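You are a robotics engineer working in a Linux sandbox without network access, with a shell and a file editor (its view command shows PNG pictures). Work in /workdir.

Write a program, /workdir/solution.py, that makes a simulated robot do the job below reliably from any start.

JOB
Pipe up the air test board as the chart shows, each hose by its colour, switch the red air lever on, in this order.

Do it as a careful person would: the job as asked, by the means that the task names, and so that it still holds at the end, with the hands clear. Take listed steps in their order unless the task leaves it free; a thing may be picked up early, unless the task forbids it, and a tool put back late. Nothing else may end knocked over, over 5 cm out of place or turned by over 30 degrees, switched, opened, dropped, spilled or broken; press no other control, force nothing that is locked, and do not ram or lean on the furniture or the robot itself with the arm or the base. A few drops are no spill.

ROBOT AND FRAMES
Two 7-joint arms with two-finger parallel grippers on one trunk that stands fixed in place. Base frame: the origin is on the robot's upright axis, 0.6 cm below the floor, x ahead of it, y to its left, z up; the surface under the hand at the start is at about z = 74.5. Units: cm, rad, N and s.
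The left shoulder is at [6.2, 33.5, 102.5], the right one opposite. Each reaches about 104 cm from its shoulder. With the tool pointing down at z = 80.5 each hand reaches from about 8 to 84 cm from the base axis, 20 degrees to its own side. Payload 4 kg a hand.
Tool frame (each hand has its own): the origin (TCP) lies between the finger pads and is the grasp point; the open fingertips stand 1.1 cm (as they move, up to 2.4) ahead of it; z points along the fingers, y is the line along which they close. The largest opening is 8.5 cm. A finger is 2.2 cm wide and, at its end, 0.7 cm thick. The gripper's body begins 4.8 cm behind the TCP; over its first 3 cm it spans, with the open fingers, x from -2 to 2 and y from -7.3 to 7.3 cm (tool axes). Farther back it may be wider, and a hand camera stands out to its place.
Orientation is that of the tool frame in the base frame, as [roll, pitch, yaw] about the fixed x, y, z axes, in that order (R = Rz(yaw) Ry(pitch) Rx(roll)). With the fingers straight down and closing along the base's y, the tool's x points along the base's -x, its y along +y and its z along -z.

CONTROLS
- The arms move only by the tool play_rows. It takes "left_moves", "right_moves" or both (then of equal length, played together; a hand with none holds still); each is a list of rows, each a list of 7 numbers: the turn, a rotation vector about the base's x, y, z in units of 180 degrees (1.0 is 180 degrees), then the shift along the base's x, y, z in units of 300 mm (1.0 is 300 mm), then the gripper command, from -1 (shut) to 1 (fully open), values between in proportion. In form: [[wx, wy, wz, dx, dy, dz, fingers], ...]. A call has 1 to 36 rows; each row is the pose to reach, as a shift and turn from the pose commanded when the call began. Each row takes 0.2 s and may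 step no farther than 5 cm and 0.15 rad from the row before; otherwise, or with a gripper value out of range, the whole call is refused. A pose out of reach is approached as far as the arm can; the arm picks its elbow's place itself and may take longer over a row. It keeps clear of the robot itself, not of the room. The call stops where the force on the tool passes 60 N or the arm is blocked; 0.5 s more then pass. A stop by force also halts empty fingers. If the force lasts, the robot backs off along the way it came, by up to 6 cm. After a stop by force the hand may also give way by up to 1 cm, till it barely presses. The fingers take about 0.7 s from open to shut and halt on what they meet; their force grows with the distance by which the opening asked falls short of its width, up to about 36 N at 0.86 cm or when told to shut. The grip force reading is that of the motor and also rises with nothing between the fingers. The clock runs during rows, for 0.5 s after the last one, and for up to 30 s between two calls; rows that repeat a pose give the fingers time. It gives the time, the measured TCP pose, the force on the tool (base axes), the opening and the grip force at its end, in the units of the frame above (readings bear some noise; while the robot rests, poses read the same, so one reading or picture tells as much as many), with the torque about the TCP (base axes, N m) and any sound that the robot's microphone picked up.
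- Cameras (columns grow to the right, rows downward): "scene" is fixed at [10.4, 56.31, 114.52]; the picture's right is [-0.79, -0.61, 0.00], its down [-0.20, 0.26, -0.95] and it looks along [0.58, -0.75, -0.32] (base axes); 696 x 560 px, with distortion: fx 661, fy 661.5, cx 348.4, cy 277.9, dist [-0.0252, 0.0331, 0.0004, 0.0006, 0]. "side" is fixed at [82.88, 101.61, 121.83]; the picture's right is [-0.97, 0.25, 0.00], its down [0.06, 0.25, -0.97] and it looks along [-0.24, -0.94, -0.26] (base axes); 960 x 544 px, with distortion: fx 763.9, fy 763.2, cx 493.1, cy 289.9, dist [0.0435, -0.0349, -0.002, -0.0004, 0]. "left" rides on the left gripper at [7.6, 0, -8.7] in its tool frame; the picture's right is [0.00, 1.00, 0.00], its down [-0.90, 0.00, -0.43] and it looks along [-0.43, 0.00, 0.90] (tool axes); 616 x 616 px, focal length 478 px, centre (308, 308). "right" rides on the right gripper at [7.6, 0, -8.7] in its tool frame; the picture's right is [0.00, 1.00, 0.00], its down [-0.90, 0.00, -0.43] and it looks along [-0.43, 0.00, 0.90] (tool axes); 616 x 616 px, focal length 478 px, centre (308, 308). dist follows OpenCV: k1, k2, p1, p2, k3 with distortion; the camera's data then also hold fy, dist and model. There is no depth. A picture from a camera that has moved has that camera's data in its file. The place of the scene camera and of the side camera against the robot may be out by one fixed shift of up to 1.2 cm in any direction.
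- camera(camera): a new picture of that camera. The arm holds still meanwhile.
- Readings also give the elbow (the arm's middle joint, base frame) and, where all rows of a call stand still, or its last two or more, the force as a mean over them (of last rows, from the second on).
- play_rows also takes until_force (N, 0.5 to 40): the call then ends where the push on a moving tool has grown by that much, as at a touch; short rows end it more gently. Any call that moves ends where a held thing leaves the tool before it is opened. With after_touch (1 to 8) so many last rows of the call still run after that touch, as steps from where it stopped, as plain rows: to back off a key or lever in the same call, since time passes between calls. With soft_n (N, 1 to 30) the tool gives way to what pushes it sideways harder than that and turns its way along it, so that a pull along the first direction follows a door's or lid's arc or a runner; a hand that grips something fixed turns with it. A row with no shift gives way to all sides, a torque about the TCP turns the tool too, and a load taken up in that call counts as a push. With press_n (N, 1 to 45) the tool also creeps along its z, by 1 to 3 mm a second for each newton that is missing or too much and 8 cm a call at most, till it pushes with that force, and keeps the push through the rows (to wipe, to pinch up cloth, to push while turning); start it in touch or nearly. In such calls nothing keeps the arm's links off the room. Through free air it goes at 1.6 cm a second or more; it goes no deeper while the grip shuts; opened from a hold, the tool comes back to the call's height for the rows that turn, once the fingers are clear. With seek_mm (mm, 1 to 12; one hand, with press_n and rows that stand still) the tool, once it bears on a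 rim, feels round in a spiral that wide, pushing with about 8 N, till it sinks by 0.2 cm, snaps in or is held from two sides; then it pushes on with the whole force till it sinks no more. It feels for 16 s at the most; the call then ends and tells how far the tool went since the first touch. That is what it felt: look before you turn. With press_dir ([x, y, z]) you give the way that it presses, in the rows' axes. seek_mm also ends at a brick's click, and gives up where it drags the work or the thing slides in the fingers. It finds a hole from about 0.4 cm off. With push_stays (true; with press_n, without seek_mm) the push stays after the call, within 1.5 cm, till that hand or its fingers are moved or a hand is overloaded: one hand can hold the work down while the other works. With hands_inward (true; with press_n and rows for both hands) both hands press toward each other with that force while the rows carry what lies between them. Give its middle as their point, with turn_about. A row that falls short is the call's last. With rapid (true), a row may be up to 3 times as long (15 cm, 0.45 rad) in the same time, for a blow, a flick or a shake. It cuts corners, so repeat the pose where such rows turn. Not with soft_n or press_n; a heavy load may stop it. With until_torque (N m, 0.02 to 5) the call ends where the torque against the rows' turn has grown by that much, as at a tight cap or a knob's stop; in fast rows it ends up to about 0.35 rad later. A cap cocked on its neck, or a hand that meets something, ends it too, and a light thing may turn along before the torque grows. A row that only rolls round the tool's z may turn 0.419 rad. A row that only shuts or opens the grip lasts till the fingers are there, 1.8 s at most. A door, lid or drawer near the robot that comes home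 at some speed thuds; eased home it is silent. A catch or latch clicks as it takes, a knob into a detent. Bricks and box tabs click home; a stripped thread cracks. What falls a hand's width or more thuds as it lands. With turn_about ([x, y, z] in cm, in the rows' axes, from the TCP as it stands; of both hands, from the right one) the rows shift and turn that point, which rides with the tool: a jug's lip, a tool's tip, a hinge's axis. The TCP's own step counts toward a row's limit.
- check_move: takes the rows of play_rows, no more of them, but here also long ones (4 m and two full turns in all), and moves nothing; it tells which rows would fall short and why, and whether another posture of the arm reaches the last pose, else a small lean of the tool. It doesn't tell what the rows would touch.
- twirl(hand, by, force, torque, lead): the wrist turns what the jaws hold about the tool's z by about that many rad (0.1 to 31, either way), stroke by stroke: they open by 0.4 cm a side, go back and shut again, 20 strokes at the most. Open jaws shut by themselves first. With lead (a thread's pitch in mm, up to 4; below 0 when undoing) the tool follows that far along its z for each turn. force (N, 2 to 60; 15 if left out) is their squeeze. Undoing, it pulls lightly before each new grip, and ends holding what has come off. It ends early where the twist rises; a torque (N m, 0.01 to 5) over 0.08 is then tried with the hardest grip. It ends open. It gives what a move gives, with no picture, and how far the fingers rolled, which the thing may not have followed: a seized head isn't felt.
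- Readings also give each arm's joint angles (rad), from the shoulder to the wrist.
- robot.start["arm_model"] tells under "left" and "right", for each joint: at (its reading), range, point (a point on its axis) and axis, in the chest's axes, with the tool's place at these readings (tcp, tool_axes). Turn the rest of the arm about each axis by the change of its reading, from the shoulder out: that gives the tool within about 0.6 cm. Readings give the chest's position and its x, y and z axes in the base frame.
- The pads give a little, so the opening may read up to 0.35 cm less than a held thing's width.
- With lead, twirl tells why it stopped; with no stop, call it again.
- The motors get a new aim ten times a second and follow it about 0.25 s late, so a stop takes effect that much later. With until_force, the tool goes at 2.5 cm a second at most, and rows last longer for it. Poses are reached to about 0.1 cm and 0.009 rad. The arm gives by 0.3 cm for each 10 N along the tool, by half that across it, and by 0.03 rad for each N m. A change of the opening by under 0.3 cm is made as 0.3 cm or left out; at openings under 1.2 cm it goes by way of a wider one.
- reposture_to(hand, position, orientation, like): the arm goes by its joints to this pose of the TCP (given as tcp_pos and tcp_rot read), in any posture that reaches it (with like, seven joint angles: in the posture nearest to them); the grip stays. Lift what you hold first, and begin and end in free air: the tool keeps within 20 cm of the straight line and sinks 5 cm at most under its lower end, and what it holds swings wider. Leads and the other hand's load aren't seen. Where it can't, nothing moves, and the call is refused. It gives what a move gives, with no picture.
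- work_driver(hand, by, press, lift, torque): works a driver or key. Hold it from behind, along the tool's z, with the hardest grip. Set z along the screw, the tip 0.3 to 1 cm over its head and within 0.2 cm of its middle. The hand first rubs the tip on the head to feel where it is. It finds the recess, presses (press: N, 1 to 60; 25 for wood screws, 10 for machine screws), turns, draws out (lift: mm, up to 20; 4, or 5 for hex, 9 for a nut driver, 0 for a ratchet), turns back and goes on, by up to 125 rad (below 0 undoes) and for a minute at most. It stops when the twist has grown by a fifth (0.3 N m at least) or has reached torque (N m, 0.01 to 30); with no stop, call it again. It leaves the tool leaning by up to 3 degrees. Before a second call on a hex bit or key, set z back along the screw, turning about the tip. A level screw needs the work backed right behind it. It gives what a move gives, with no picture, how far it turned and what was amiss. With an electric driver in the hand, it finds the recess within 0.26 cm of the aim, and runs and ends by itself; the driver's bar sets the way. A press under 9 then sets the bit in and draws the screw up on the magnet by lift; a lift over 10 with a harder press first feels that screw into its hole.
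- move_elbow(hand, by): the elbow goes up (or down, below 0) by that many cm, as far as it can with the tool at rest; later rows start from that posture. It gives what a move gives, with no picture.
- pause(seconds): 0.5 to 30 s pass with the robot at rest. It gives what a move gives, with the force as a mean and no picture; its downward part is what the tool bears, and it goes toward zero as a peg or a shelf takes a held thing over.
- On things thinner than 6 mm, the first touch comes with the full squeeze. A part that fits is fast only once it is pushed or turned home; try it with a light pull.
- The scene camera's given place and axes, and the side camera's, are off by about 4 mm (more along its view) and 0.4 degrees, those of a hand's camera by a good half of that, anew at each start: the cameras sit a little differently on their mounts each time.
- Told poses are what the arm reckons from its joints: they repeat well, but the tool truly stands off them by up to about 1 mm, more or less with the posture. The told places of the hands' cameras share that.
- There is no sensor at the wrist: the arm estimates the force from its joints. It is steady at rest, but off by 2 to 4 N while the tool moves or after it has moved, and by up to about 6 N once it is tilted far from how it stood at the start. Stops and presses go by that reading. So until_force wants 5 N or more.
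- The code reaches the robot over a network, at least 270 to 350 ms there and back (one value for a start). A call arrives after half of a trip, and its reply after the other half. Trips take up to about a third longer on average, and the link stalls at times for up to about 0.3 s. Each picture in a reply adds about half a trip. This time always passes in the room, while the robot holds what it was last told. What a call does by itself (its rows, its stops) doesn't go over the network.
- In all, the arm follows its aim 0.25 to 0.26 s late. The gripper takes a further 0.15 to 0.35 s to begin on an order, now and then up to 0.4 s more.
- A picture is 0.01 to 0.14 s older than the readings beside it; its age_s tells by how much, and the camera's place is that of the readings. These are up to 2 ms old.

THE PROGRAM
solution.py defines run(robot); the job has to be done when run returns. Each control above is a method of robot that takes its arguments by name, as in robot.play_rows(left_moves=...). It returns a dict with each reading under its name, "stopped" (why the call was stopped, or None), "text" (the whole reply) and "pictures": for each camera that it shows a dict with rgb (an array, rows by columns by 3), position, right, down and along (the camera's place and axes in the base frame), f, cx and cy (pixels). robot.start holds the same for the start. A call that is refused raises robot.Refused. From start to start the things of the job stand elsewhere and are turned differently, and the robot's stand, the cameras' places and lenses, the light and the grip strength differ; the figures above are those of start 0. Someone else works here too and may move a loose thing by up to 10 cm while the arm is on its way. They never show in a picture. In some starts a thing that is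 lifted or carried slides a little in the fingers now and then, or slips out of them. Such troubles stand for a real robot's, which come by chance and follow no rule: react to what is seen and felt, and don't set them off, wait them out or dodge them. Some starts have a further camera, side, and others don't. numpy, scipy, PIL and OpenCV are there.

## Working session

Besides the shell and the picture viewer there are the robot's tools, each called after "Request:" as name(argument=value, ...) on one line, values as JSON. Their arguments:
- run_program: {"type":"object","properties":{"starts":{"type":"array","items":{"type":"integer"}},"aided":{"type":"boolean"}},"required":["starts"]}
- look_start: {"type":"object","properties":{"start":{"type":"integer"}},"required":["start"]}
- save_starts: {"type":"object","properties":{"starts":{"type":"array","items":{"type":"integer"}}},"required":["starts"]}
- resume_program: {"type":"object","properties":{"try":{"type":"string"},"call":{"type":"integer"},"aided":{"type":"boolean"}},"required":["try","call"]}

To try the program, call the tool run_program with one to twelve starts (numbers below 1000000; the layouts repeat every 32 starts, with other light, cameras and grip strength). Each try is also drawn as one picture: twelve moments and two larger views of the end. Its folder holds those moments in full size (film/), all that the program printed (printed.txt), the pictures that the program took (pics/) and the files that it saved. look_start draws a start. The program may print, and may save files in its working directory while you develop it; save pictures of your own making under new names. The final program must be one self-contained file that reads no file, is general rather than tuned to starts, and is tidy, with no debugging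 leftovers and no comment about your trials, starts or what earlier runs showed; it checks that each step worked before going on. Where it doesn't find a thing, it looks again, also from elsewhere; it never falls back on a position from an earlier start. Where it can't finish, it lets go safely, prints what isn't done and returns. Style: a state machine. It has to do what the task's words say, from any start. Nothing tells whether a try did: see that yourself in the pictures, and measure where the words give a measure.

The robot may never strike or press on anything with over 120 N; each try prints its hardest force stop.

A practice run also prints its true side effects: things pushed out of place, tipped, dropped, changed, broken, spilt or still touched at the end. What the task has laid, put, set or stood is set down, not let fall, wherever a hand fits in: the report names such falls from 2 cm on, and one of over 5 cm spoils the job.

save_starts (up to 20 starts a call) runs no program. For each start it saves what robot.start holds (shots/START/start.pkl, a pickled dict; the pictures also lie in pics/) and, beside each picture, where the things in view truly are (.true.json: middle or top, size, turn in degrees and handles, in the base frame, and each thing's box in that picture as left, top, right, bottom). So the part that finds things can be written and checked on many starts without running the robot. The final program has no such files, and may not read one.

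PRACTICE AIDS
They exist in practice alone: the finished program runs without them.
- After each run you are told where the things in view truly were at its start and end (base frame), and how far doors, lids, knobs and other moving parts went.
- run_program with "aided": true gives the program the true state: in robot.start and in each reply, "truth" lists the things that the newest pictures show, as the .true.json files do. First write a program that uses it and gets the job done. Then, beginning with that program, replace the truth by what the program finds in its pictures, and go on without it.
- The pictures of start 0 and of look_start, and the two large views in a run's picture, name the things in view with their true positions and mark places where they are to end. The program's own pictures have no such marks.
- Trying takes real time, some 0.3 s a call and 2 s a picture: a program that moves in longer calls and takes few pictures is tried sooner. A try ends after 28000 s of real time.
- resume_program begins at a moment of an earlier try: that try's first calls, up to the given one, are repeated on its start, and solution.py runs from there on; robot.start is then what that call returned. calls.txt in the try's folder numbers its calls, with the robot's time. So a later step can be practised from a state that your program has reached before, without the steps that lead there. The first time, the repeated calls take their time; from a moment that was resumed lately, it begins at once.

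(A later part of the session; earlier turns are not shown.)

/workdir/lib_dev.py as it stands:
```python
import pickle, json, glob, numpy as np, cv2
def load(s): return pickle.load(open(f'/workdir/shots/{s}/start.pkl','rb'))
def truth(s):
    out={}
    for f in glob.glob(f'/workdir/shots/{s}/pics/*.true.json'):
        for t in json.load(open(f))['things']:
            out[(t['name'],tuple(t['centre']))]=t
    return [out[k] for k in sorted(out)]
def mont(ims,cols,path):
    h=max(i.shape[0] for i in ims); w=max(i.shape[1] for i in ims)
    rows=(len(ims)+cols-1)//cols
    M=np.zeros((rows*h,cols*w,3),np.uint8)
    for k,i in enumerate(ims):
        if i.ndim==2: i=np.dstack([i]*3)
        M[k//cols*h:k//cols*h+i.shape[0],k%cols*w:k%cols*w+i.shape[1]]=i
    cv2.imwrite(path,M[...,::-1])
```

```bash
cd /workdir; python3 -c "
from lib_dev import *
for s in range(32):
  T=truth(s)
  o=''
  for t in T:
    if 'plug' in t['name']: o+=' %s(%.0f,%.0f,%.1f;%d%s)'%(t['name'][:3],*t['centre'],t['yaw']+90,'' if t.get('tilt')==90 else ' T%s'%t.get('tilt'))
    if 'lever' in t['name']: 
      h=np.array(t['handles'][0])-t['pivot']; o=' L%s %.0f'%(t['pivot'],np.degrees(np.arctan2(h[1],h[0])))+o
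  print(s,o)
ims=[]
for s in range(7,32):
  d=load(s);p=d['pictures']['scene']
  L=[t for t in truth(s) if 'lever' in t['name']][0]
  X=np.array(L['pivot'])+[4,-10,2]-p['position']
  u=p['f']*X@p['right']/(X@p['along'])+p['cx'];v=p['f']*X@p['down']/(X@p['along'])+p['cy']
  k=(X@p['along'])/p['f']*5.2
  ims.append(cv2.warpAffine(p['rgb'],np.array([[k,0,200-k*u],[0,k,140-k*v]]),(400,320)))
mont(ims,5,'v/a.png')
"
```

```text
0  L[62.1, -8.1, 79.2] -3 bla(53,-55,75.2;-26) bla(55,-50,75.2;-26) blu(44,9,75.2;-6) blu(45,14,75.2;-6) gre(52,13,75.2;-15) gre(54,19,75.2;-15) red(61,-40,75.2;13) red(62,-45,75.2;13) yel(57,1,75.2;0) yel(57,7,75.2;0)
1  L[59.4, -2.8, 79.2] -2 bla(60,-48,75.3;-12) bla(61,-42,75.3;-12) blu(43,12,75.3;-26) blu(46,17,75.3;-27) gre(60,33,75.3;25) gre(63,28,75.3;24) red(41,-24,75.3;17) red(42,-29,75.3;18) yel(53,6,75.3;-4) yel(53,12,75.3;-4)
2  L[69.2, 7.0, 77.8] 10 bla(53,-31,73.9;38) bla(56,-35,73.9;38) blu(65,32,73.9;32 T87) blu(69,26,73.9;39) gre(62,37,73.9;-18 T91) gre(63,42,73.9;-17 T89) red(54,-18,73.9;29) red(57,-23,73.9;29) yel(52,12,74.1;4 T95) yel(52,7,73.9;5)
3  L[62.7, 9.2, 79.2] -2 bla(59,-34,75.3;30) bla(62,-39,75.3;30) blu(58,26,75.3;15) blu(60,21,75.3;14) gre(51,34,75.3;-22) gre(53,39,75.3;-22) red(43,-19,75.3;-9) red(44,-14,75.3;-10) yel(42,14,75.5;24 T95) yel(44,9,75.3;25)
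4  L[67.7, -22.0, 78.0] -11 bla(58,-65,74.1;-4) bla(58,-59,74.1;-4) blu(75,-0,74.1;19) blu(77,-6,74.1;19) gre(73,5,74.1;3) gre(73,11,74.1;2) red(50,-54,74.1;-20) red(52,-49,74.1;-20) yel(45,-19,74.1;-35) yel(49,-14,74.1;-36)
5  L[65.8, 2.0, 78.8] -5 bla(48,-44,74.8;-28) bla(50,-40,74.8;-28) blu(56,16,74.8;-20) blu(58,21,74.8;-20) gre(46,32,74.8;-39) gre(49,36,74.8;-39) red(44,-22,74.8;-18) red(45,-17,74.8;-19) yel(70,10,74.8;-1) yel(70,16,74.8;-1)
6  L[61.2, -3.4, 79.1] -2 bla(43,-44,75.2;32) bla(46,-49,75.2;32) blu(51,15,75.2;9) blu(52,10,75.2;9) gre(52,34,75.2;21) gre(54,29,75.2;21) red(51,-39,75.2;0) red(51,-33,75.2;0) yel(44,4,75.2;-5) yel(45,10,75.2;-4)
7  L[61.8, 3.8, 78.8] -3 bla(54,-41,74.8;-27) bla(57,-36,74.8;-27) blu(41,22,74.9;-33 T91) blu(44,26,74.8;-33) gre(51,26,74.8;23) gre(53,20,74.8;23) red(43,-22,74.8;-15) red(45,-16,74.8;-16) yel(59,12,74.8;-11) yel(60,18,74.8;-11)
8  L[63.8, 9.8, 78.2] -3 bla(42,-34,74.3;-16) bla(43,-29,74.3;-16) blu(56,30,74.4;65 T85) blu(61,28,74.3;64 T87) gre(54,39,74.3;-26 T91) gre(57,44,74.3;-25) red(50,-24,74.3;-13) red(51,-19,74.3;-13) yel(48,15,74.3;-33 T89) yel(51,20,74.5;-34 T96)
9  L[68.4, 6.0, 78.8] 8 bla(75,-38,74.8;-11) bla(76,-33,74.8;-11) blu(61,25,74.8;-21) blu(63,30,74.8;-21) gre(52,36,74.8;10) gre(53,31,74.8;10) red(54,-29,74.8;-5) red(54,-24,74.8;-5) yel(47,8,74.8;5) yel(47,2,74.8;4)
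10  L[63.9, 0.8, 79.4] 3 bla(61,-40,75.5;31) bla(64,-45,75.5;31) blu(51,24,75.5;21) blu(53,18,75.5;21) gre(40,30,75.5;21) gre(42,24,75.5;21) red(48,-31,75.5;20) red(50,-37,75.5;20) yel(45,8,75.5;15) yel(46,2,75.5;15)
11  L[65.7, 18.2, 77.7] 11 bla(57,-26,73.7;-23) bla(59,-21,73.7;-23) blu(56,35,73.7;-24) blu(59,40,73.7;-24) gre(53,52,73.7;9) gre(54,46,73.7;9) red(52,-4,73.7;19) red(53,-10,73.7;20) yel(45,24,73.9;14 T95) yel(47,19,73.8;15)
12  L[62.7, 1.3, 78.1] -2 bla(47,-45,74.2;-2) bla(48,-39,74.2;-2) blu(45,25,74.3;20) blu(47,20,74.4;15 T96) gre(52,27,74.2;-18) gre(54,33,74.2;-18) red(62,-34,74.2;-15) red(64,-29,74.2;-15) yel(45,6,74.2;-29) yel(48,10,74.2;-30)
13  L[65.0, -1.8, 78.3] -5 bla(44,-33,74.4;-22) bla(47,-27,74.4;-22) blu(50,17,74.4;-5) blu(51,22,74.4;-5) gre(70,32,74.4;6) gre(71,26,74.4;6) red(58,-31,74.4;7) red(59,-37,74.4;7) yel(49,11,74.4;4) yel(50,6,74.4;4)
14  L[70.7, 9.5, 79.0] -9 bla(43,-23,75.1;8) bla(44,-28,75.1;8) blu(56,31,75.1;-43) blu(60,35,75.1;-43) gre(71,36,75.1;-5) gre(71,42,75.1;-5) red(65,-27,75.1;-21) red(67,-22,75.1;-21) yel(54,15,75.2;-25) yel(56,20,75.4;-27 T99)
15  L[63.4, 14.2, 78.9] 3 bla(51,-27,75.0;-23) bla(53,-22,75.0;-23) blu(46,28,75.0;2) blu(46,22,75.0;2) gre(46,46,75.0;30) gre(49,41,75.0;30) red(45,-16,75.0;-28) red(47,-11,75.0;-28) yel(42,15,75.0;35 T91) yel(45,11,75.0;35)
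16  L[63.5, 15.3, 78.9] 0 bla(63,-26,75.0;38) bla(66,-30,75.0;38) blu(64,34,75.0;-27) blu(67,39,75.0;-27) gre(50,45,75.0;-37) gre(53,49,75.0;-37) red(46,-13,75.0;14) red(47,-19,75.0;14) yel(43,16,75.0;-5) yel(44,21,75.0;-6)
17  L[61.0, 6.6, 78.1] 0 bla(48,-41,74.2;-28) bla(51,-36,74.2;-27) blu(50,26,74.2;5) blu(50,21,74.2;5) gre(57,34,74.2;-16) gre(58,40,74.2;-16) red(42,-29,74.2;-32) red(45,-25,74.2;-32) yel(40,13,74.2;22) yel(42,8,74.2;23)
18  L[68.9, -0.1, 79.1] -11 bla(55,-48,75.2;-36) bla(58,-44,75.2;-36) blu(52,22,75.2;17) blu(54,16,75.2;16) gre(74,31,75.2;-5) gre(74,36,75.2;-5) red(51,-33,75.2;-14) red(53,-27,75.2;-14) yel(52,6,75.2;-9) yel(52,11,75.2;-10)
19  L[60.5, 7.8, 77.9] 0 bla(45,-36,74.0;-27) bla(48,-31,74.0;-27) blu(47,29,74.0;29) blu(50,24,74.0;29) gre(47,43,74.0;39) gre(50,39,74.0;39) red(44,-17,74.0;20) red(46,-22,74.0;20) yel(41,8,74.0;-20) yel(43,13,74.0;-20)
20  L[64.4, -5.8, 78.0] -2 bla(48,-45,74.1;1) bla(49,-51,74.1;1) blu(45,11,74.1;-28) blu(47,16,74.1;-28) gre(63,33,74.1;14) gre(64,28,74.1;14) red(45,-31,74.1;22) red(47,-36,74.1;22) yel(66,10,74.1;4) yel(66,5,74.1;3)
21  L[64.0, -1.3, 79.2] 2 bla(59,-52,75.3;-19) bla(61,-46,75.3;-19) blu(43,14,75.3;-5) blu(44,20,75.3;-5) gre(47,29,75.3;-32) gre(50,34,75.3;-32) red(42,-30,75.3;32) red(45,-34,75.3;32) yel(46,8,75.3;6) yel(46,2,75.3;6)
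22  L[68.7, 0.5, 79.4] 7 bla(60,-42,75.5;13) bla(62,-48,75.5;13) blu(51,23,75.5;25) blu(53,18,75.5;25) gre(53,34,75.5;26) gre(56,29,75.5;26) red(53,-30,75.5;28) red(56,-35,75.5;28) yel(50,10,75.5;12) yel(50,5,75.5;12)
23  L[66.5, -4.7, 79.1] -10 bla(56,-53,75.2;-47) bla(60,-49,75.2;-47) blu(69,16,75.2;-11) blu(70,21,75.2;-11) gre(48,26,75.2;-21) gre(50,31,75.2;-21) red(47,-36,75.2;-7) red(47,-31,75.2;-6) yel(50,-6,75.2;-4) yel(50,-0,75.2;-4)
24  L[66.9, 12.7, 77.7] 3 bla(57,-23,73.8;35) bla(60,-27,73.8;36) blu(62,33,73.8;-21) blu(64,38,73.8;-21) gre(59,51,73.8;20) gre(61,46,73.8;20) red(67,-17,73.8;14) red(68,-23,73.8;14) yel(48,20,73.8;26) yel(50,15,73.8;26)
25  L[68.4, 7.6, 77.6] 11 bla(74,-41,73.7;-1) bla(74,-35,73.7;-1) blu(51,27,73.7;29) blu(54,22,73.7;30) gre(52,38,73.7;-52 T86) gre(54,40,73.7;-38 T87) red(58,-24,73.7;10) red(59,-30,73.7;10) yel(69,24,73.7;7) yel(70,18,73.7;7)
26  L[67.9, 7.0, 78.8] 6 bla(70,-30,74.9;10) bla(71,-36,74.9;10) blu(55,29,74.9;6) blu(55,23,74.9;6) gre(62,39,74.9;8) gre(63,33,74.9;8) red(52,-20,74.9;-9) red(53,-15,74.9;-9) yel(64,17,74.9;-7) yel(65,22,74.9;-7)
27  L[60.8, -0.7, 79.1] 3 bla(40,-44,75.2;-35) bla(43,-40,75.2;-35) blu(48,16,75.2;-19) blu(50,21,75.3;-18 T88) gre(38,20,75.2;25) gre(41,15,75.2;24) red(39,-25,75.2;40) red(43,-29,75.2;41) yel(40,0,75.2;-4) yel(40,6,75.2;-4 T91)
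28  L[62.7, 3.6, 78.4] -2 bla(54,-41,74.6;26 T87) bla(56,-46,74.5;25) blu(44,11,74.5;4) blu(44,16,74.5;4) gre(56,36,74.5;-22) gre(58,42,74.5;-22) red(46,-31,74.5;-38) red(50,-26,74.5;-38) yel(61,18,74.5;-4) yel(61,10,74.5;7)
29  L[66.5, 5.2, 79.5] -3 bla(66,-43,75.6;-13) bla(67,-37,75.6;-13) blu(63,23,75.6;5) blu(64,17,75.6;5) gre(48,23,75.6;-18) gre(49,29,75.6;-18) red(66,-30,75.6;-35) red(69,-26,75.6;-35) yel(46,9,75.6;-30) yel(49,14,75.6;-30)
30  L[72.6, 12.8, 78.8] -10 bla(55,-24,74.9;-1) bla(55,-18,74.9;-1) blu(54,35,74.9;18) blu(56,29,74.9;17) gre(62,41,74.9;-18) gre(64,47,74.9;-18) red(50,-5,74.9;4) red(51,-10,74.9;5) yel(54,21,75.0;9 T95) yel(55,15,74.9;9)
31  L[67.0, 4.8, 78.3] 5 bla(66,-40,74.4;24) bla(68,-45,74.4;24) blu(66,23,74.4;-13) blu(68,28,74.4;-13) gre(42,20,74.4;-26) gre(44,25,74.4;-26) red(53,-24,74.4;40) red(56,-29,74.5;37 T94) yel(48,8,74.4;3) yel(49,3,74.4;3)
```

View /workdir/v/a.png

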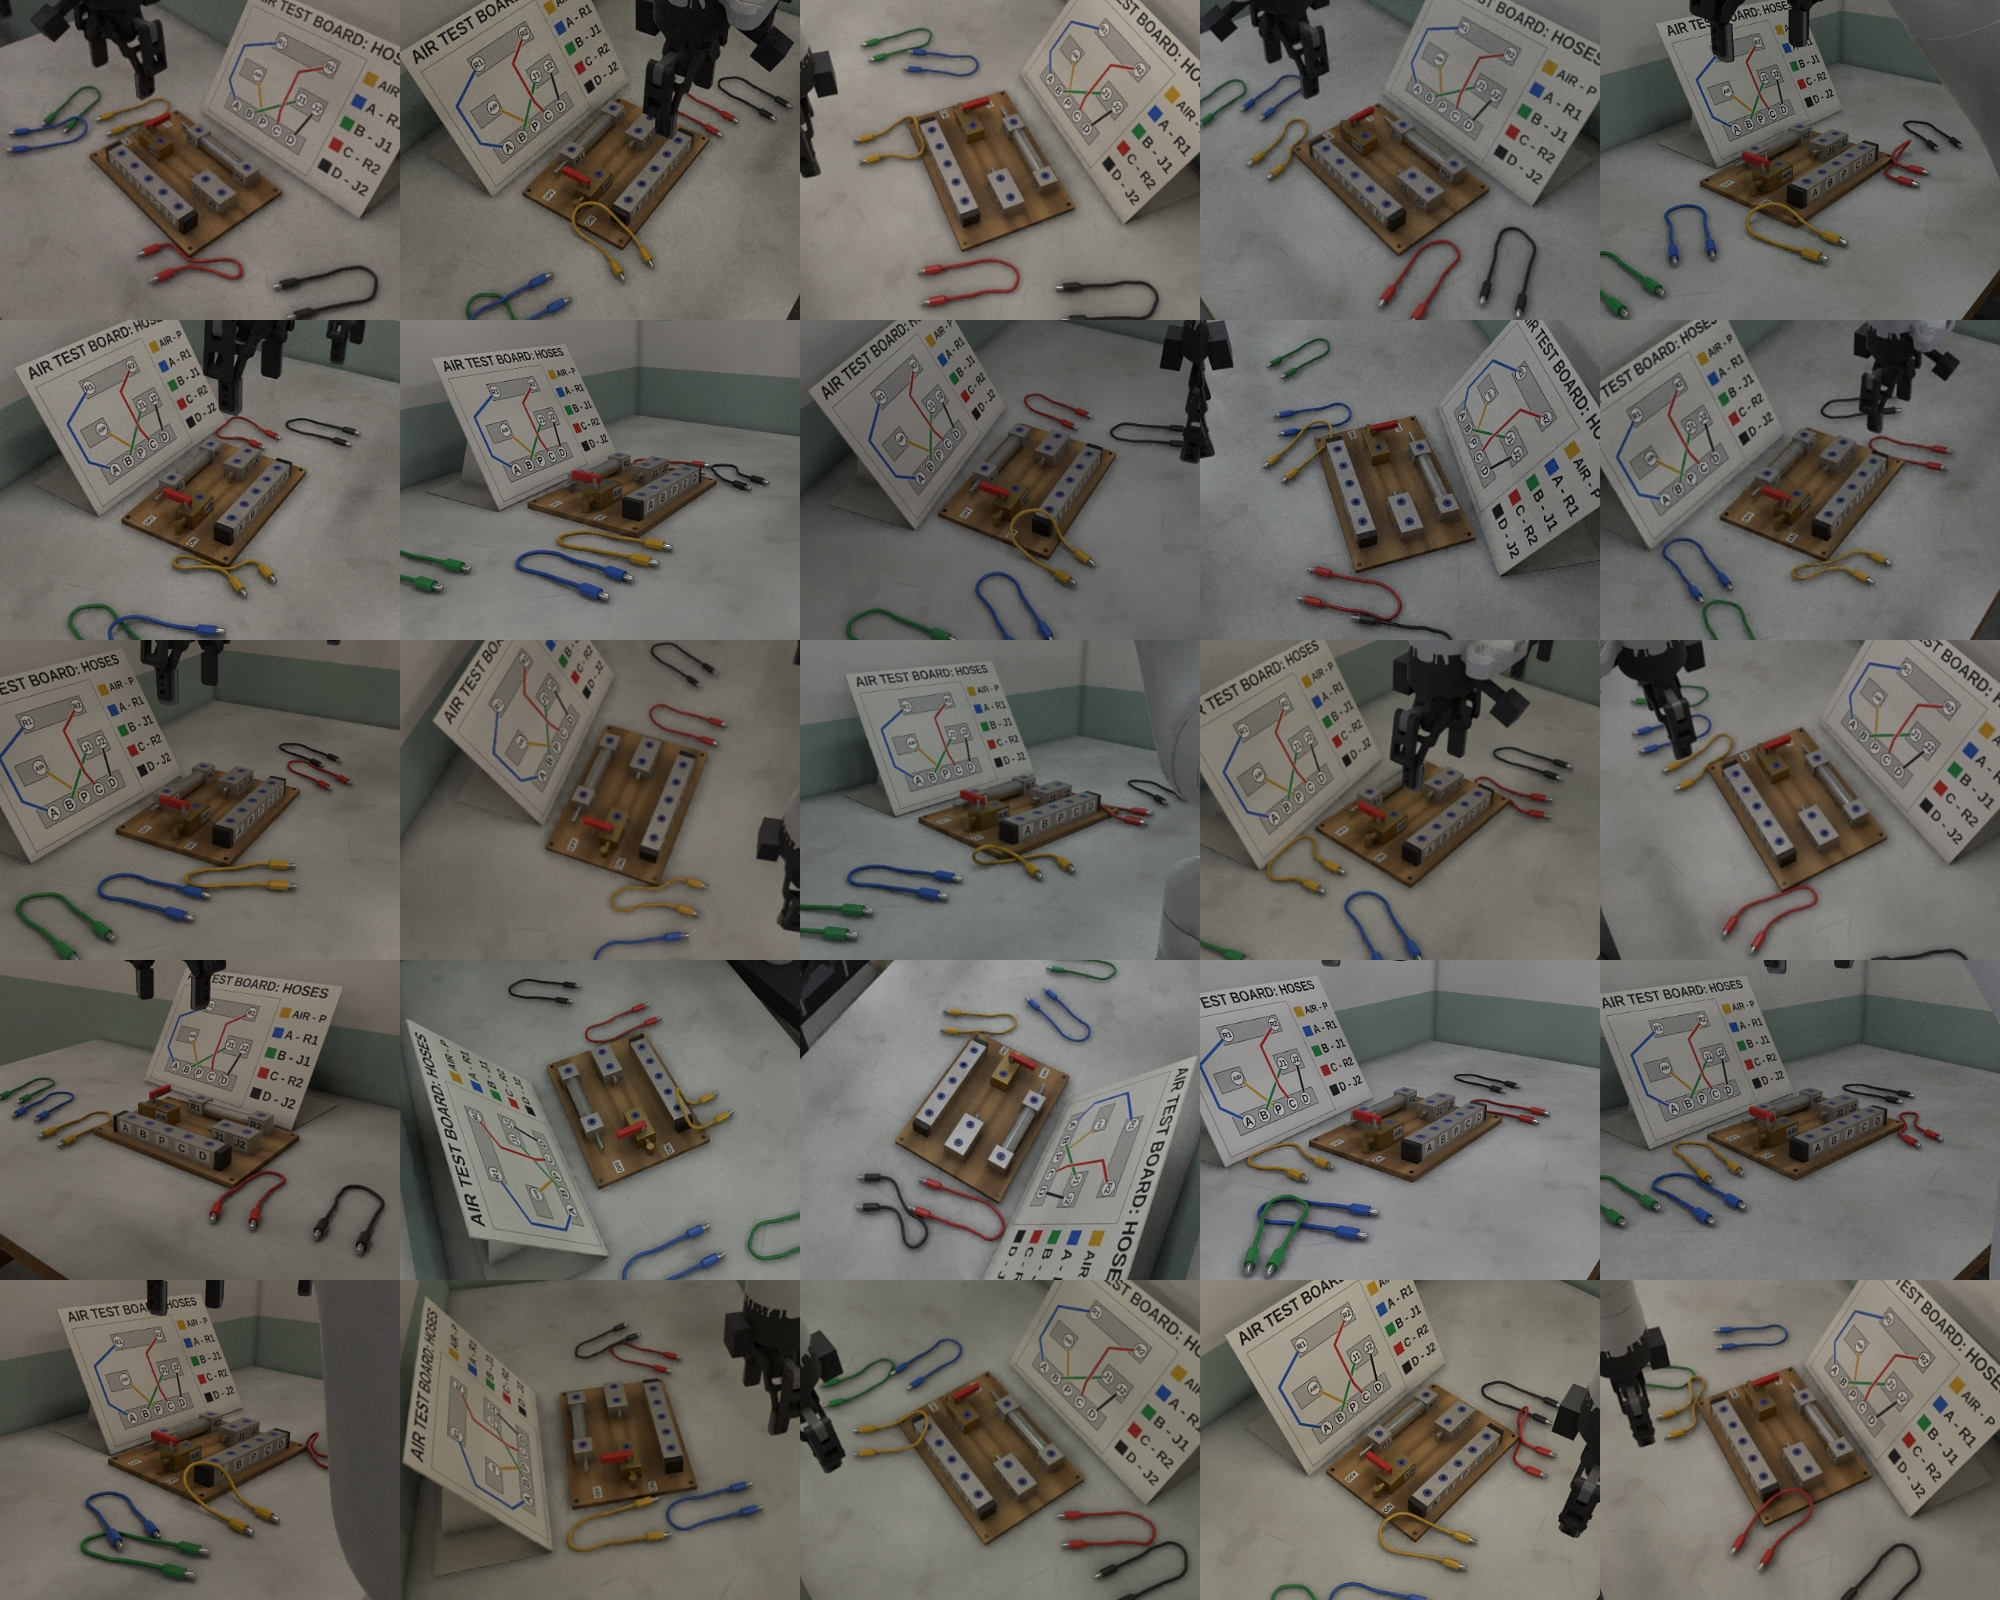

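```bash
cd /workdir
cat > exp_base.py <<'E'
import numpy as np, cv2, pickle, time
from scipy.spatial.transform import Rotation as Rot
def unit(v):
    v=np.asarray(v,float); return v/np.linalg.norm(v)
def Rz(a): return Rot.from_euler('z',a).as_matrix()
def Ry(a): return Rot.from_euler('y',a).as_matrix()
def Rx(a): return Rot.from_euler('x',a).as_matrix()
DOWN=np.diag([-1.,1,-1]); D=np.radians
class Rig:
    def __init__(s,robot):
        s.r=robot; s.last=robot.start; s.g={h:(1. if s.last[h+'_opening']>8 else (-1. if s.last[h+'_finger_force']>10 else s.last[h+'_opening']/4.25-1)) for h in('left','right')}; s.n=0
    def pose(s,h):
        return np.array(s.last[h+'_tcp_pos'],float),Rot.from_euler('xyz',s.last[h+'_tcp_rot']).as_matrix()
    def show(s,h,tag=''):
        l=s.last
        print(tag,'t',l['t'],l[h+'_tcp_pos'],l[h+'_tcp_rot'],'F',l[h+'_contact_force'],'T',l[h+'_wrist_torque'],'op',l[h+'_opening'],l[h+'_finger_force'],'q',l[h+'_joint angles'],l['stopped'],l.get('sound'))
    def move(s,h,p=None,R=None,op=None,step=3.,rstep=.14,hold=0,**kw):
        p0,R0=s.pose(h)
        p=p0 if p is None else np.array(p,float); R=R0 if R is None else R
        if op is not None: s.g[h]=float(np.clip(op/4.25-1,-1,1))
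        w=Rot.from_matrix(R@R0.T).as_rotvec(); d=p-p0
        n=int(max(1,np.ceil(np.linalg.norm(d)/step),np.ceil(np.linalg.norm(w)/rstep)))
        k=0
        while k<n:
            m=min(36-hold,n-k)
            rows=[[*map(float,w*i/n/np.pi),*map(float,d*i/n/30),s.g[h]] for i in range(1,m+1)]
            rows+=[rows[-1]]*hold
            s.last=s.r.play_rows(**{h+'_moves':rows},**kw); k+=m
            if s.last['stopped']: break
        s.show(h,'move')
        return s.last
    def pic(s,c,name=None):
        r=s.r.camera(camera=c); p=r['pictures'][c]
        if c in('left','right'): p['tcp'],p['R']=s.pose(c)
        p['truth']=r.get('truth'); p['poses']={h:s.pose(h) for h in('left','right')}
        pickle.dump(p,open(f'p{s.n:02d}_{name or c}.pkl','wb')); s.n+=1
        return r
def campose(target,dist,yaw,tilt=0):
    R=Rz(yaw)@Ry(D(25.6)-tilt)@DOWN
    al=R@np.array([-.433,0,.901])
    return np.array(target)-dist*al-R@np.array([7.6,0,-8.7]),R
E
cat > e1.py <<'E'
def run(robot):
    g=Rig(robot)
    c=[61,-18,78]
    r=g.move('left',[45,30,108])
    print(r['text']); print(r.keys(), r['pictures'].keys())
    for yaw,tilt,d in [(0,0,30),(0,D(30),26),(D(-45),D(25),26),(D(-90),D(25),26)]:
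        p,R=campose(c,d,-yaw,tilt)
        g.move('right',p,R); r=g.pic('right')
    print(r['text']); print(r.keys())
    p,R=campose([45,-30,78],35,0,D(25)); g.move('right',p,R)
    print(robot.check_move(right_moves=[[0,0,-.3,0,0,0,1],[0,0,-.6,0,0,0,1],[0,0,-.6,2,0,0,1]]))
    print(robot.check_move(right_moves=[[0,0,.3,0,0,0,1],[0,0,.6,0,0,0,1]]))
    # yellow plug with left hand, tip side camera
    P=np.array([57.8,6.8,75.2])
    p,R=campose(P,18,0,D(10)); g.move('left',p,R); g.pic('left')
    a=D(40)
    R=Ry(a)@DOWN
    low=np.array([-1.1,0,2.4])
    tip=P+[0.1,0,-0.7+0.2]
    p=tip-R@low
    g.move('left',p+[0,0,6],R,op=3.2); g.pic('left')
    g.move('left',p,R,step=1.5); g.pic('left'); g.pic('side')
    g.move('left',op=0); g.pic('left')
    g.move('left',p+[0,0,5],R); g.pic('left'); g.pic('side')
    g.move('left',p+[-8,0,12],DOWN); g.pic('side'); g.pic('scene')
    g.move('left',p+[-12,0,12],Ry(a-np.pi/2)@DOWN); g.pic('side'); g.pic('scene'); g.pic('left')
    g.move('left',p+[-12,0,32]); g.pic('side'); g.pic('scene'); g.pic('left')
    g.move('left',p+[-12,0,10]); g.pic('side'); g.pic('scene')
E
cat exp_base.py e1.py > solution.py
```

```text
(no output)
```

Request:
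run_program(starts=[0], aided=true)

```text
start 0: the program ran to its end; ended at 46 s after 38 calls; force stops 0; side effects: none; picture: runs/003_start0/film.png
truly, at the start (base frame, cm): yellow hose middle [66.0, 4.0, 75.0]; yellow hose plug middle [57.0, 6.8, 75.2], turned -90.0 degrees; yellow hose plug middle [57.0, 1.2, 75.2], turned -90.0 degrees; blue hose middle [53.2, 11.3, 75.2]; blue hose plug middle [44.6, 14.2, 75.2], turned -96.0 degrees; blue hose plug middle [44.0, 8.7, 75.2], turned -96.0 degrees; green hose middle [61.4, 13.7, 75.0]; green hose plug middle [53.5, 18.6, 75.2], turned -105.0 degrees; green hose plug middle [52.0, 13.2, 75.2], turned -105.0 degrees; red hose middle [70.4, -40.5, 75.0]; red hose plug middle [61.0, -39.8, 75.2], turned -77.0 degrees; red hose plug middle [62.3, -45.3, 75.2], turned -77.0 degrees; black hose middle [61.9, -56.1, 75.0]; black hose plug middle [55.0, -49.7, 75.2], turned -116.0 degrees; black hose plug middle [52.6, -54.7, 75.2], turned -116.0 degrees; red air lever middle [63.8, -8.2, 80.6], turned to 0.0 degrees (shut 0.0, open 90.0)
truly, at the end (base frame, cm): yellow hose middle [66.0, 4.0, 75.0]; yellow hose plug middle [57.0, 6.8, 75.2], turned -90.0 degrees; yellow hose plug middle [57.0, 1.2, 75.2], turned -90.0 degrees; blue hose middle [53.2, 11.3, 75.2]; blue hose plug middle [44.6, 14.2, 75.2], turned -96.0 degrees; blue hose plug middle [44.0, 8.7, 75.2], turned -96.0 degrees; green hose middle [61.4, 13.7, 75.0]; green hose plug middle [53.5, 18.6, 75.2], turned -105.0 degrees; green hose plug middle [52.0, 13.2, 75.2], turned -105.0 degrees; red hose middle [70.4, -40.5, 75.0]; red hose plug middle [61.0, -39.8, 75.2], turned -77.0 degrees; red hose plug middle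 [62.3, -45.3, 75.2], turned -77.0 degrees; black hose middle [61.9, -56.1, 75.0]; black hose plug middle [55.0, -49.7, 75.2], turned -116.0 degrees; black hose plug middle [52.6, -54.7, 75.2], turned -116.0 degrees; red air lever middle [63.8, -8.2, 80.6], turned to 0.0 degrees (shut 0.0, open 90.0)
truly, parts that move: red air lever turns from 0 (shut) to 90 (open) degrees: 0 at the start, 0 to 0 on the way, 0 at the end
.8, 75.2]], 'top_z': 75.3}, {'name': 'red hose plug', 'centre': [61.0, -39.8, 75.2], 'size': [1.5, 1.5, 4.4], 'yaw': -77.0, 'tilt': 90, 'foot_top_z': [74.3, 76.2]}, {'name': 'red hose plug', 'centre': [62.3, -45.3, 75.2], 'size': [1.5, 1.5, 4.4], 'yaw': -77.0, 'tilt': 90, 'foot_top_z': [74.3, 76.2]}, {'name': 'black hose', 'centre': [61.9, -56.1, 75.0], 'corners': [[67.5, -56.5, 74.9], [56.9, -50.6, 75.2], [54.5, -55.7, 75.2], [64.9, -59.9, 74.9]], 'top_z': 75.3}, {'name': 'black hose plug', 'centre': [55.0, -49.7, 75.2], 'size': [1.5, 1.5, 4.4], 'yaw': -116.0, 'tilt': 90, 'foot_top_z': [74.3, 76.2]}, {'name': 'black hose plug', 'centre': [52.6, -54.7, 75.2], 'size': [1.5, 1.5, 4.4], 'yaw': -116.0, 'tilt': 90, 'foot_top_z': [74.3, 76.2]}, {'name': 'red air lever', 'centre': [63.8, -8.2, 80.6], 'handles': [[65.7, -8.3, 80.8]], 'moves': 'turns', 'axis': [0.0, 0.0, 1.0], 'pivot': [62.1, -8.1, 79.2], 'now': 0.0, 'shut_open': [0.0, 90.0]}], 'pictures': {}}
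move t 20.1 [59.67, 6.81, 82.5] [3.14, -0.274, 3.141] F [-1.2, -0.3, 1.1] T [0.14, -0.16, 0.1] op 8.52 0.2 q [0.314, 1.114, -0.265, 0.773, 0.117, 1.52, 2.658] None None
move t 22.6 [58.87, 6.92, 82.91] [-3.136, -0.511, 3.142] F [-0.5, 1.3, 2.0] T [0.07, -0.27, 0.35] op 3.16 0.1 q [0.34, 1.398, -0.281, 0.185, 0.061, 2.033, 2.698] None None
move t 24.1 [58.77, 6.92, 82.5] [-3.138, -0.524, 3.142] F [-1.2, 0.0, 1.2] T [0.41, -0.21, 0.19] op 3.16 0.2 q [0.347, 1.428, -0.281, 0.133, 0.059, 2.066, 2.7] None None
move t 26.6 [58.76, 6.93, 82.47] [-3.138, -0.524, 3.142] F [-1.1, 0.1, 1.3] T [0.38, -0.19, 0.21] op 0.0 28.8 q [0.347, 1.431, -0.281, 0.127, 0.059, 2.07, 2.7] None None
move t 28.2 [58.59, 6.96, 82.43] [-3.138, -0.525, -3.141] F [-1.4, 0.3, 0.2] T [0.31, -0.19, 0.21] op 0.0 28.9 q [0.342, 1.41, -0.283, 0.18, 0.059, 2.039, 2.698] None None
move t 31.6 [50.52, 6.78, 89.33] [-3.134, 0.002, 3.141] F [-0.4, -0.7, 1.0] T [0.24, 0.01, -0.02] op 0.0 29.2 q [0.382, 0.644, -0.239, 1.482, 0.161, 1.03, 2.485] None None
move t 37.1 [46.72, 6.83, 89.24] [3.135, 0.869, 3.136] F [0.9, -1.9, -0.3] T [0.42, 0.13, 0.06] op 0.0 28.9 q [0.333, 0.77, -0.949, 2.26, 1.84, 1.318, 0.613] None None
move t 40.7 [46.6, 6.8, 109.24] [3.133, 0.866, 3.138] F [0.2, -2.0, -0.4] T [0.29, -0.14, 0.11] op 0.0 29.3 q [-0.049, 0.309, -1.29, 1.953, 1.292, 1.15, 1.333] None None
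move t 44.7 [46.61, 6.83, 87.17] [3.131, 0.869, 3.137] F [-1.2, -1.1, 1.4] T [0.26, -0.03, 0.05] op 0.0 29.3 q [0.368, 0.824, -0.908, 2.272, 1.883, 1.34, 0.552] None None
```

```bash
cd /workdir; ls runs/003_start0 runs/003_start0/*/ | head -90 | tr '\n' ' '; cut -c1-700 runs/003_start0/printed.txt | head -40; python3 -c "
from lib_dev import *
fs=sorted(glob.glob('runs/003_start0/**/p*.pkl',recursive=True))
P=[pickle.load(open(f,'rb')) for f in fs]
mont([p['rgb'] for p in P[:6]],3,'v/a.png')
"
```

```text
runs/003_start0: calls.txt film film.png p00_right.pkl p01_right.pkl p02_right.pkl p03_right.pkl p04_left.pkl p05_left.pkl p06_left.pkl p07_side.pkl p08_left.pkl p09_left.pkl p10_side.pkl p11_side.pkl p12_scene.pkl p13_side.pkl p14_scene.pkl p15_left.pkl p16_side.pkl p17_scene.pkl p18_left.pkl p19_side.pkl p20_scene.pkl pics printed.txt solution.py  runs/003_start0/film/: 00_0s.png 01_5s.png 02_11s.png 03_16s.png 04_23s.png 05_28s.png 06_28s.png 07_33s.png 08_38s.png 09_42s.png 10_45s.png 11_46s.png  runs/003_start0/pics/: 000_left.json 000_left.png 000_right.json 000_right.png 000_scene.json 000_scene.png 000_side.json 000_side.png 004_right.json 004_right.png 006_right.json 006_right.png 009_right.json 009_right.png 011_right.json 011_right.png 017_left.json 017_left.png 020_left.json 020_left.png 022_left.json 022_left.png 023_side.json 023_side.png 025_left.json 025_left.png 028_left.json 028_left.png 029_side.json 029_side.png 031_side.json 031_side.png 032_scene.json 032_scene.png 034_side.json 034_side.png 035_scene.json 035_scene.png 036_left.json 036_left.png 038_side.json 038_side.png 039_scene.json 039_scene.png 040_left.json 040_left.png move t 2.1 [44.96, 30.05, 108.06] [-3.138, 0.002, -3.14] F [-0.4, -1.8, 0.0] T [0.42, -0.18, 0.1] op 8.52 0.1 q [-0.152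, 0.204, -0.279, 1.527, 0.054, 1.417, 3.009] None None
t: 2.1
left_tcp_pos: [44.96, 30.05, 108.06]
left_tcp_rot: [-3.138, 0.002, -3.14]
left_contact_force: [-0.4, -1.8, 0.0]
left_wrist_torque: [0.42, -0.18, 0.1]
left_opening: 8.52
left_finger_force: 0.1
left_joint angles: [-0.152, 0.204, -0.279, 1.527, 0.054, 1.417, 3.009]
left_elbow: [14.21, 34.8, 143.71]
right_tcp_pos: [40.32, -22.05, 113.31]
right_tcp_rot: [3.14, 0.001, -3.141]
right_contact_force: [0.0, 0.1, 0.2]
right_wrist_torque: [-0.03, -0.07, -0.17]
right_opening: 8.52
right_finger_force: 0.2
right_joint angles: [-0.309, 0.164, -0.738, 1.445, 0.11, 1.573, 2.719]
right_elbow: [11.91, -35.61, 144.08]
left joints allow a turn about the tool's z of: [0.0, -6.283]
chest position: [-0.0, 0.01, 102.48]
chest axes: [[1.0, 0.0, 0.0], [0.0, 1.0, 0.0], [0.0, 0.0, 1.0]]
dict_keys(['stopped', 'text', 't', 'left_tcp_pos', 'left_tcp_rot', 'left_contact_force', 'left_wrist_torque', 'left_opening', 'left_finger_force', 'left_joint angles', 'left_elbow', 'right_tcp_pos', 'right_tcp_rot', 'right_contact_force', 'right_wrist_torque', 'right_opening', 'right_finger_force', 'right_joint angles', 'right_elbow', "left joints allow a turn about the tool's z of", 'chest position', 'chest axes', 'truth', 'pictures']) dict_keys([])
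move t 5.2 [60.29, -18.65, 99.33] [3.138, -0.373, 3.138] F [-0.3, -1.5, -2.5] T [-0.1, -0.05, -0.11] op 8.52 0.1 q [0.187, 1.026, -0.126, 0.429, 0.005, 2.049, 2.868] None None
move t 7.9 [56.2, -18.06, 92.38] [-3.134, 0.077, -3.138] F [-0.6, -0.5, -0.2] T [-0.27, -0.09, 0.07] op 8.52 0.0 q [0.052, 0.604, -0.414, 1.487, 0.309, 1.042, 2.602] None None
move t 10.6 [58.57, -20.47, 92.8] [3.139, -0.011, -2.358] F [1.0, 0.4, -0.3] T [-0.34, 0.2, 0.03] op 8.52 0.0 q [-0.307, 0.988, -1.265, 1.295, 0.922, 1.489, 3.06] None None
move t 12.9 [59.16, -20.69, 92.71] [3.136, -0.007, -2.159] F [-0.7, 1.5, -1.2] T [-0.27, -0.06, 0.02] op 8.52 0.0 q [-0.26, 1.417, -1.995, 1.279, 1.532, 2.026, 3.063] None None
taken
dict_keys(['stopped', 'text', 'taken', 'truth', 'pictures'])
move t 16.0 [37.64, -30.1, 100.96] [-3.138, -0.011, 3.138] F [0.1, 2.0, -0.8] T [-0.34, 0.07, -0.05] op 8.52 0.2 q [-0.862, 0.92, -1.946, 1.876, 0.829, 1.674, 1.958] None None
{'stopped': None, 'text': 'right hand would fall short: row 3 (row 3: joint 4 at its end (1 is at the shoulder); short by 24.1 cm and 0.0 rad; no clear posture reaches the last pose from here)', 'right hand would fall short': 'row 3 (row 3: joint 4 at its end (1 is at the shoulder); short by 24.1 cm and 0.0 rad; no clear posture reaches the last pose from here)', 'truth': [{'name': 'yellow hose', 'centre': [66.0, 4.0, 75.0], 'corners': [[71.2, 2.8, 74.9], [71.4, 6.2, 74.9], [59.1, 6.8, 75.2], [59.1, 1.2, 75.2]], 'top_z': 75.3}, {'name': 'yellow hose plug', 'centre': [57.0, 6.8, 75.2], 'size': [1.5, 1.5, 4.4], 'yaw': -90.0, 'tilt': 90, 'foot_top_z': [74.3, 76.2]}, {'name': 'yellow hose plug',
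{'stopped': None, 'text': 'right hand would fall short: row 2 (row 2: joint 6, 7 at its end (1 is at the shoulder); short by 0.2 cm and 0.419 rad; another posture of the arm reaches the last pose)', 'right hand would fall short': 'row 2 (row 2: joint 6, 7 at its end (1 is at the shoulder); short by 0.2 cm and 0.419 rad; another posture of the arm reaches the last pose)', 'truth': [{'name': 'yellow hose', 'centre': [66.0, 4.0, 75.0], 'corners': [[71.2, 2.8, 74.9], [71.4, 6.2, 74.9], [59.1, 6.8, 75.2], [59.1, 1.2, 75.2]], 'top_z': 75.3}, {'name': 'yellow hose plug', 'centre': [57.0, 6.8, 75.2], 'size': [1.5, 1.5, 4.4], 'yaw': -90.0, 'tilt': 90, 'foot_top_z': [74.3, 76.2]}, {'name': 'yellow hos
move t 20.1 [59.67, 6.81, 82.5] [3.14, -0.274, 3.141] F [-1.2, -0.3, 1.1] T [0.14, -0.16, 0.1] op 8.52 0.2 q [0.314, 1.114, -0.265, 0.773, 0.117, 1.52, 2.658] None None
move t 22.6 [58.87, 6.92, 82.91] [-3.136, -0.511, 3.142] F [-0.5, 1.3, 2.0] T [0.07, -0.27, 0.35] op 3.16 0.1 q [0.34, 1.398, -0.281, 0.185, 0.061, 2.033, 2.698] None None
move t 24.1 [58.77, 6.92, 82.5] [-3.138, -0.524, 3.142] F [-1.2, 0.0, 1.2] T [0.41, -0.21, 0.19] op 3.16 0.2 q [0.347, 1.428, -0.281, 0.133, 0.059, 2.066, 2.7] None None
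move t 26.6 [58.76, 6.93, 82.47] [-3.138, -0.524, 3.142] F [-1.1, 0.1, 1.3] T [0.38, -0.19, 0.21] op 0.0 28.8 q [0.347, 1.431, -0.281, 0.127, 0.059, 2.07, 2.7] None None
move t 28.2 [58.59, 6.96, 82.43] [-3.138, -0.525, -3.141] F [-1.4, 0.3, 0.2] T [0.31, -0.19, 0.21] op 0.0 28.9 q [0.342, 1.41, -0.283, 0.18, 0.059, 2.039, 2.698] None None
move t 31.6 [50.52, 6.78, 89.33] [-3.134, 0.002, 3.141] F [-0.4, -0.7, 1.0] T [0.24, 0.01, -0.02] op 0.0 29.2 q [0.382, 0.644, -0.239, 1.482, 0.161, 1.03, 2.485] None None
move t 37.1 [46.72, 6.83, 89.24] [3.135, 0.869, 3.136] F [0.9, -1.9, -0.3] T [0.42, 0.13, 0.06] op 0.0 28.9 q [0.333, 0.77, -0.949, 2.26, 1.84, 1.318, 0.613] None None
move t 40.7 [46.6, 6.8, 109.24] [3.133, 0.866, 3.138] F [0.2, -2.0, -0.4] T [0.29, -0.14, 0.11] op 0.0 29.3 q [-0.049, 0.309, -1.29, 1.953, 1.292, 1.15, 1.333] None None
move t 44.7 [46.61, 6.83, 87.17] [3.131, 0.869, 3.137] F [-1.2, -1.1, 1.4] T [0.26, -0.03, 0.05] op 0.0 29.3 q [0.368, 0.824, -0.908, 2.272, 1.883, 1.34, 0.552] None None
```

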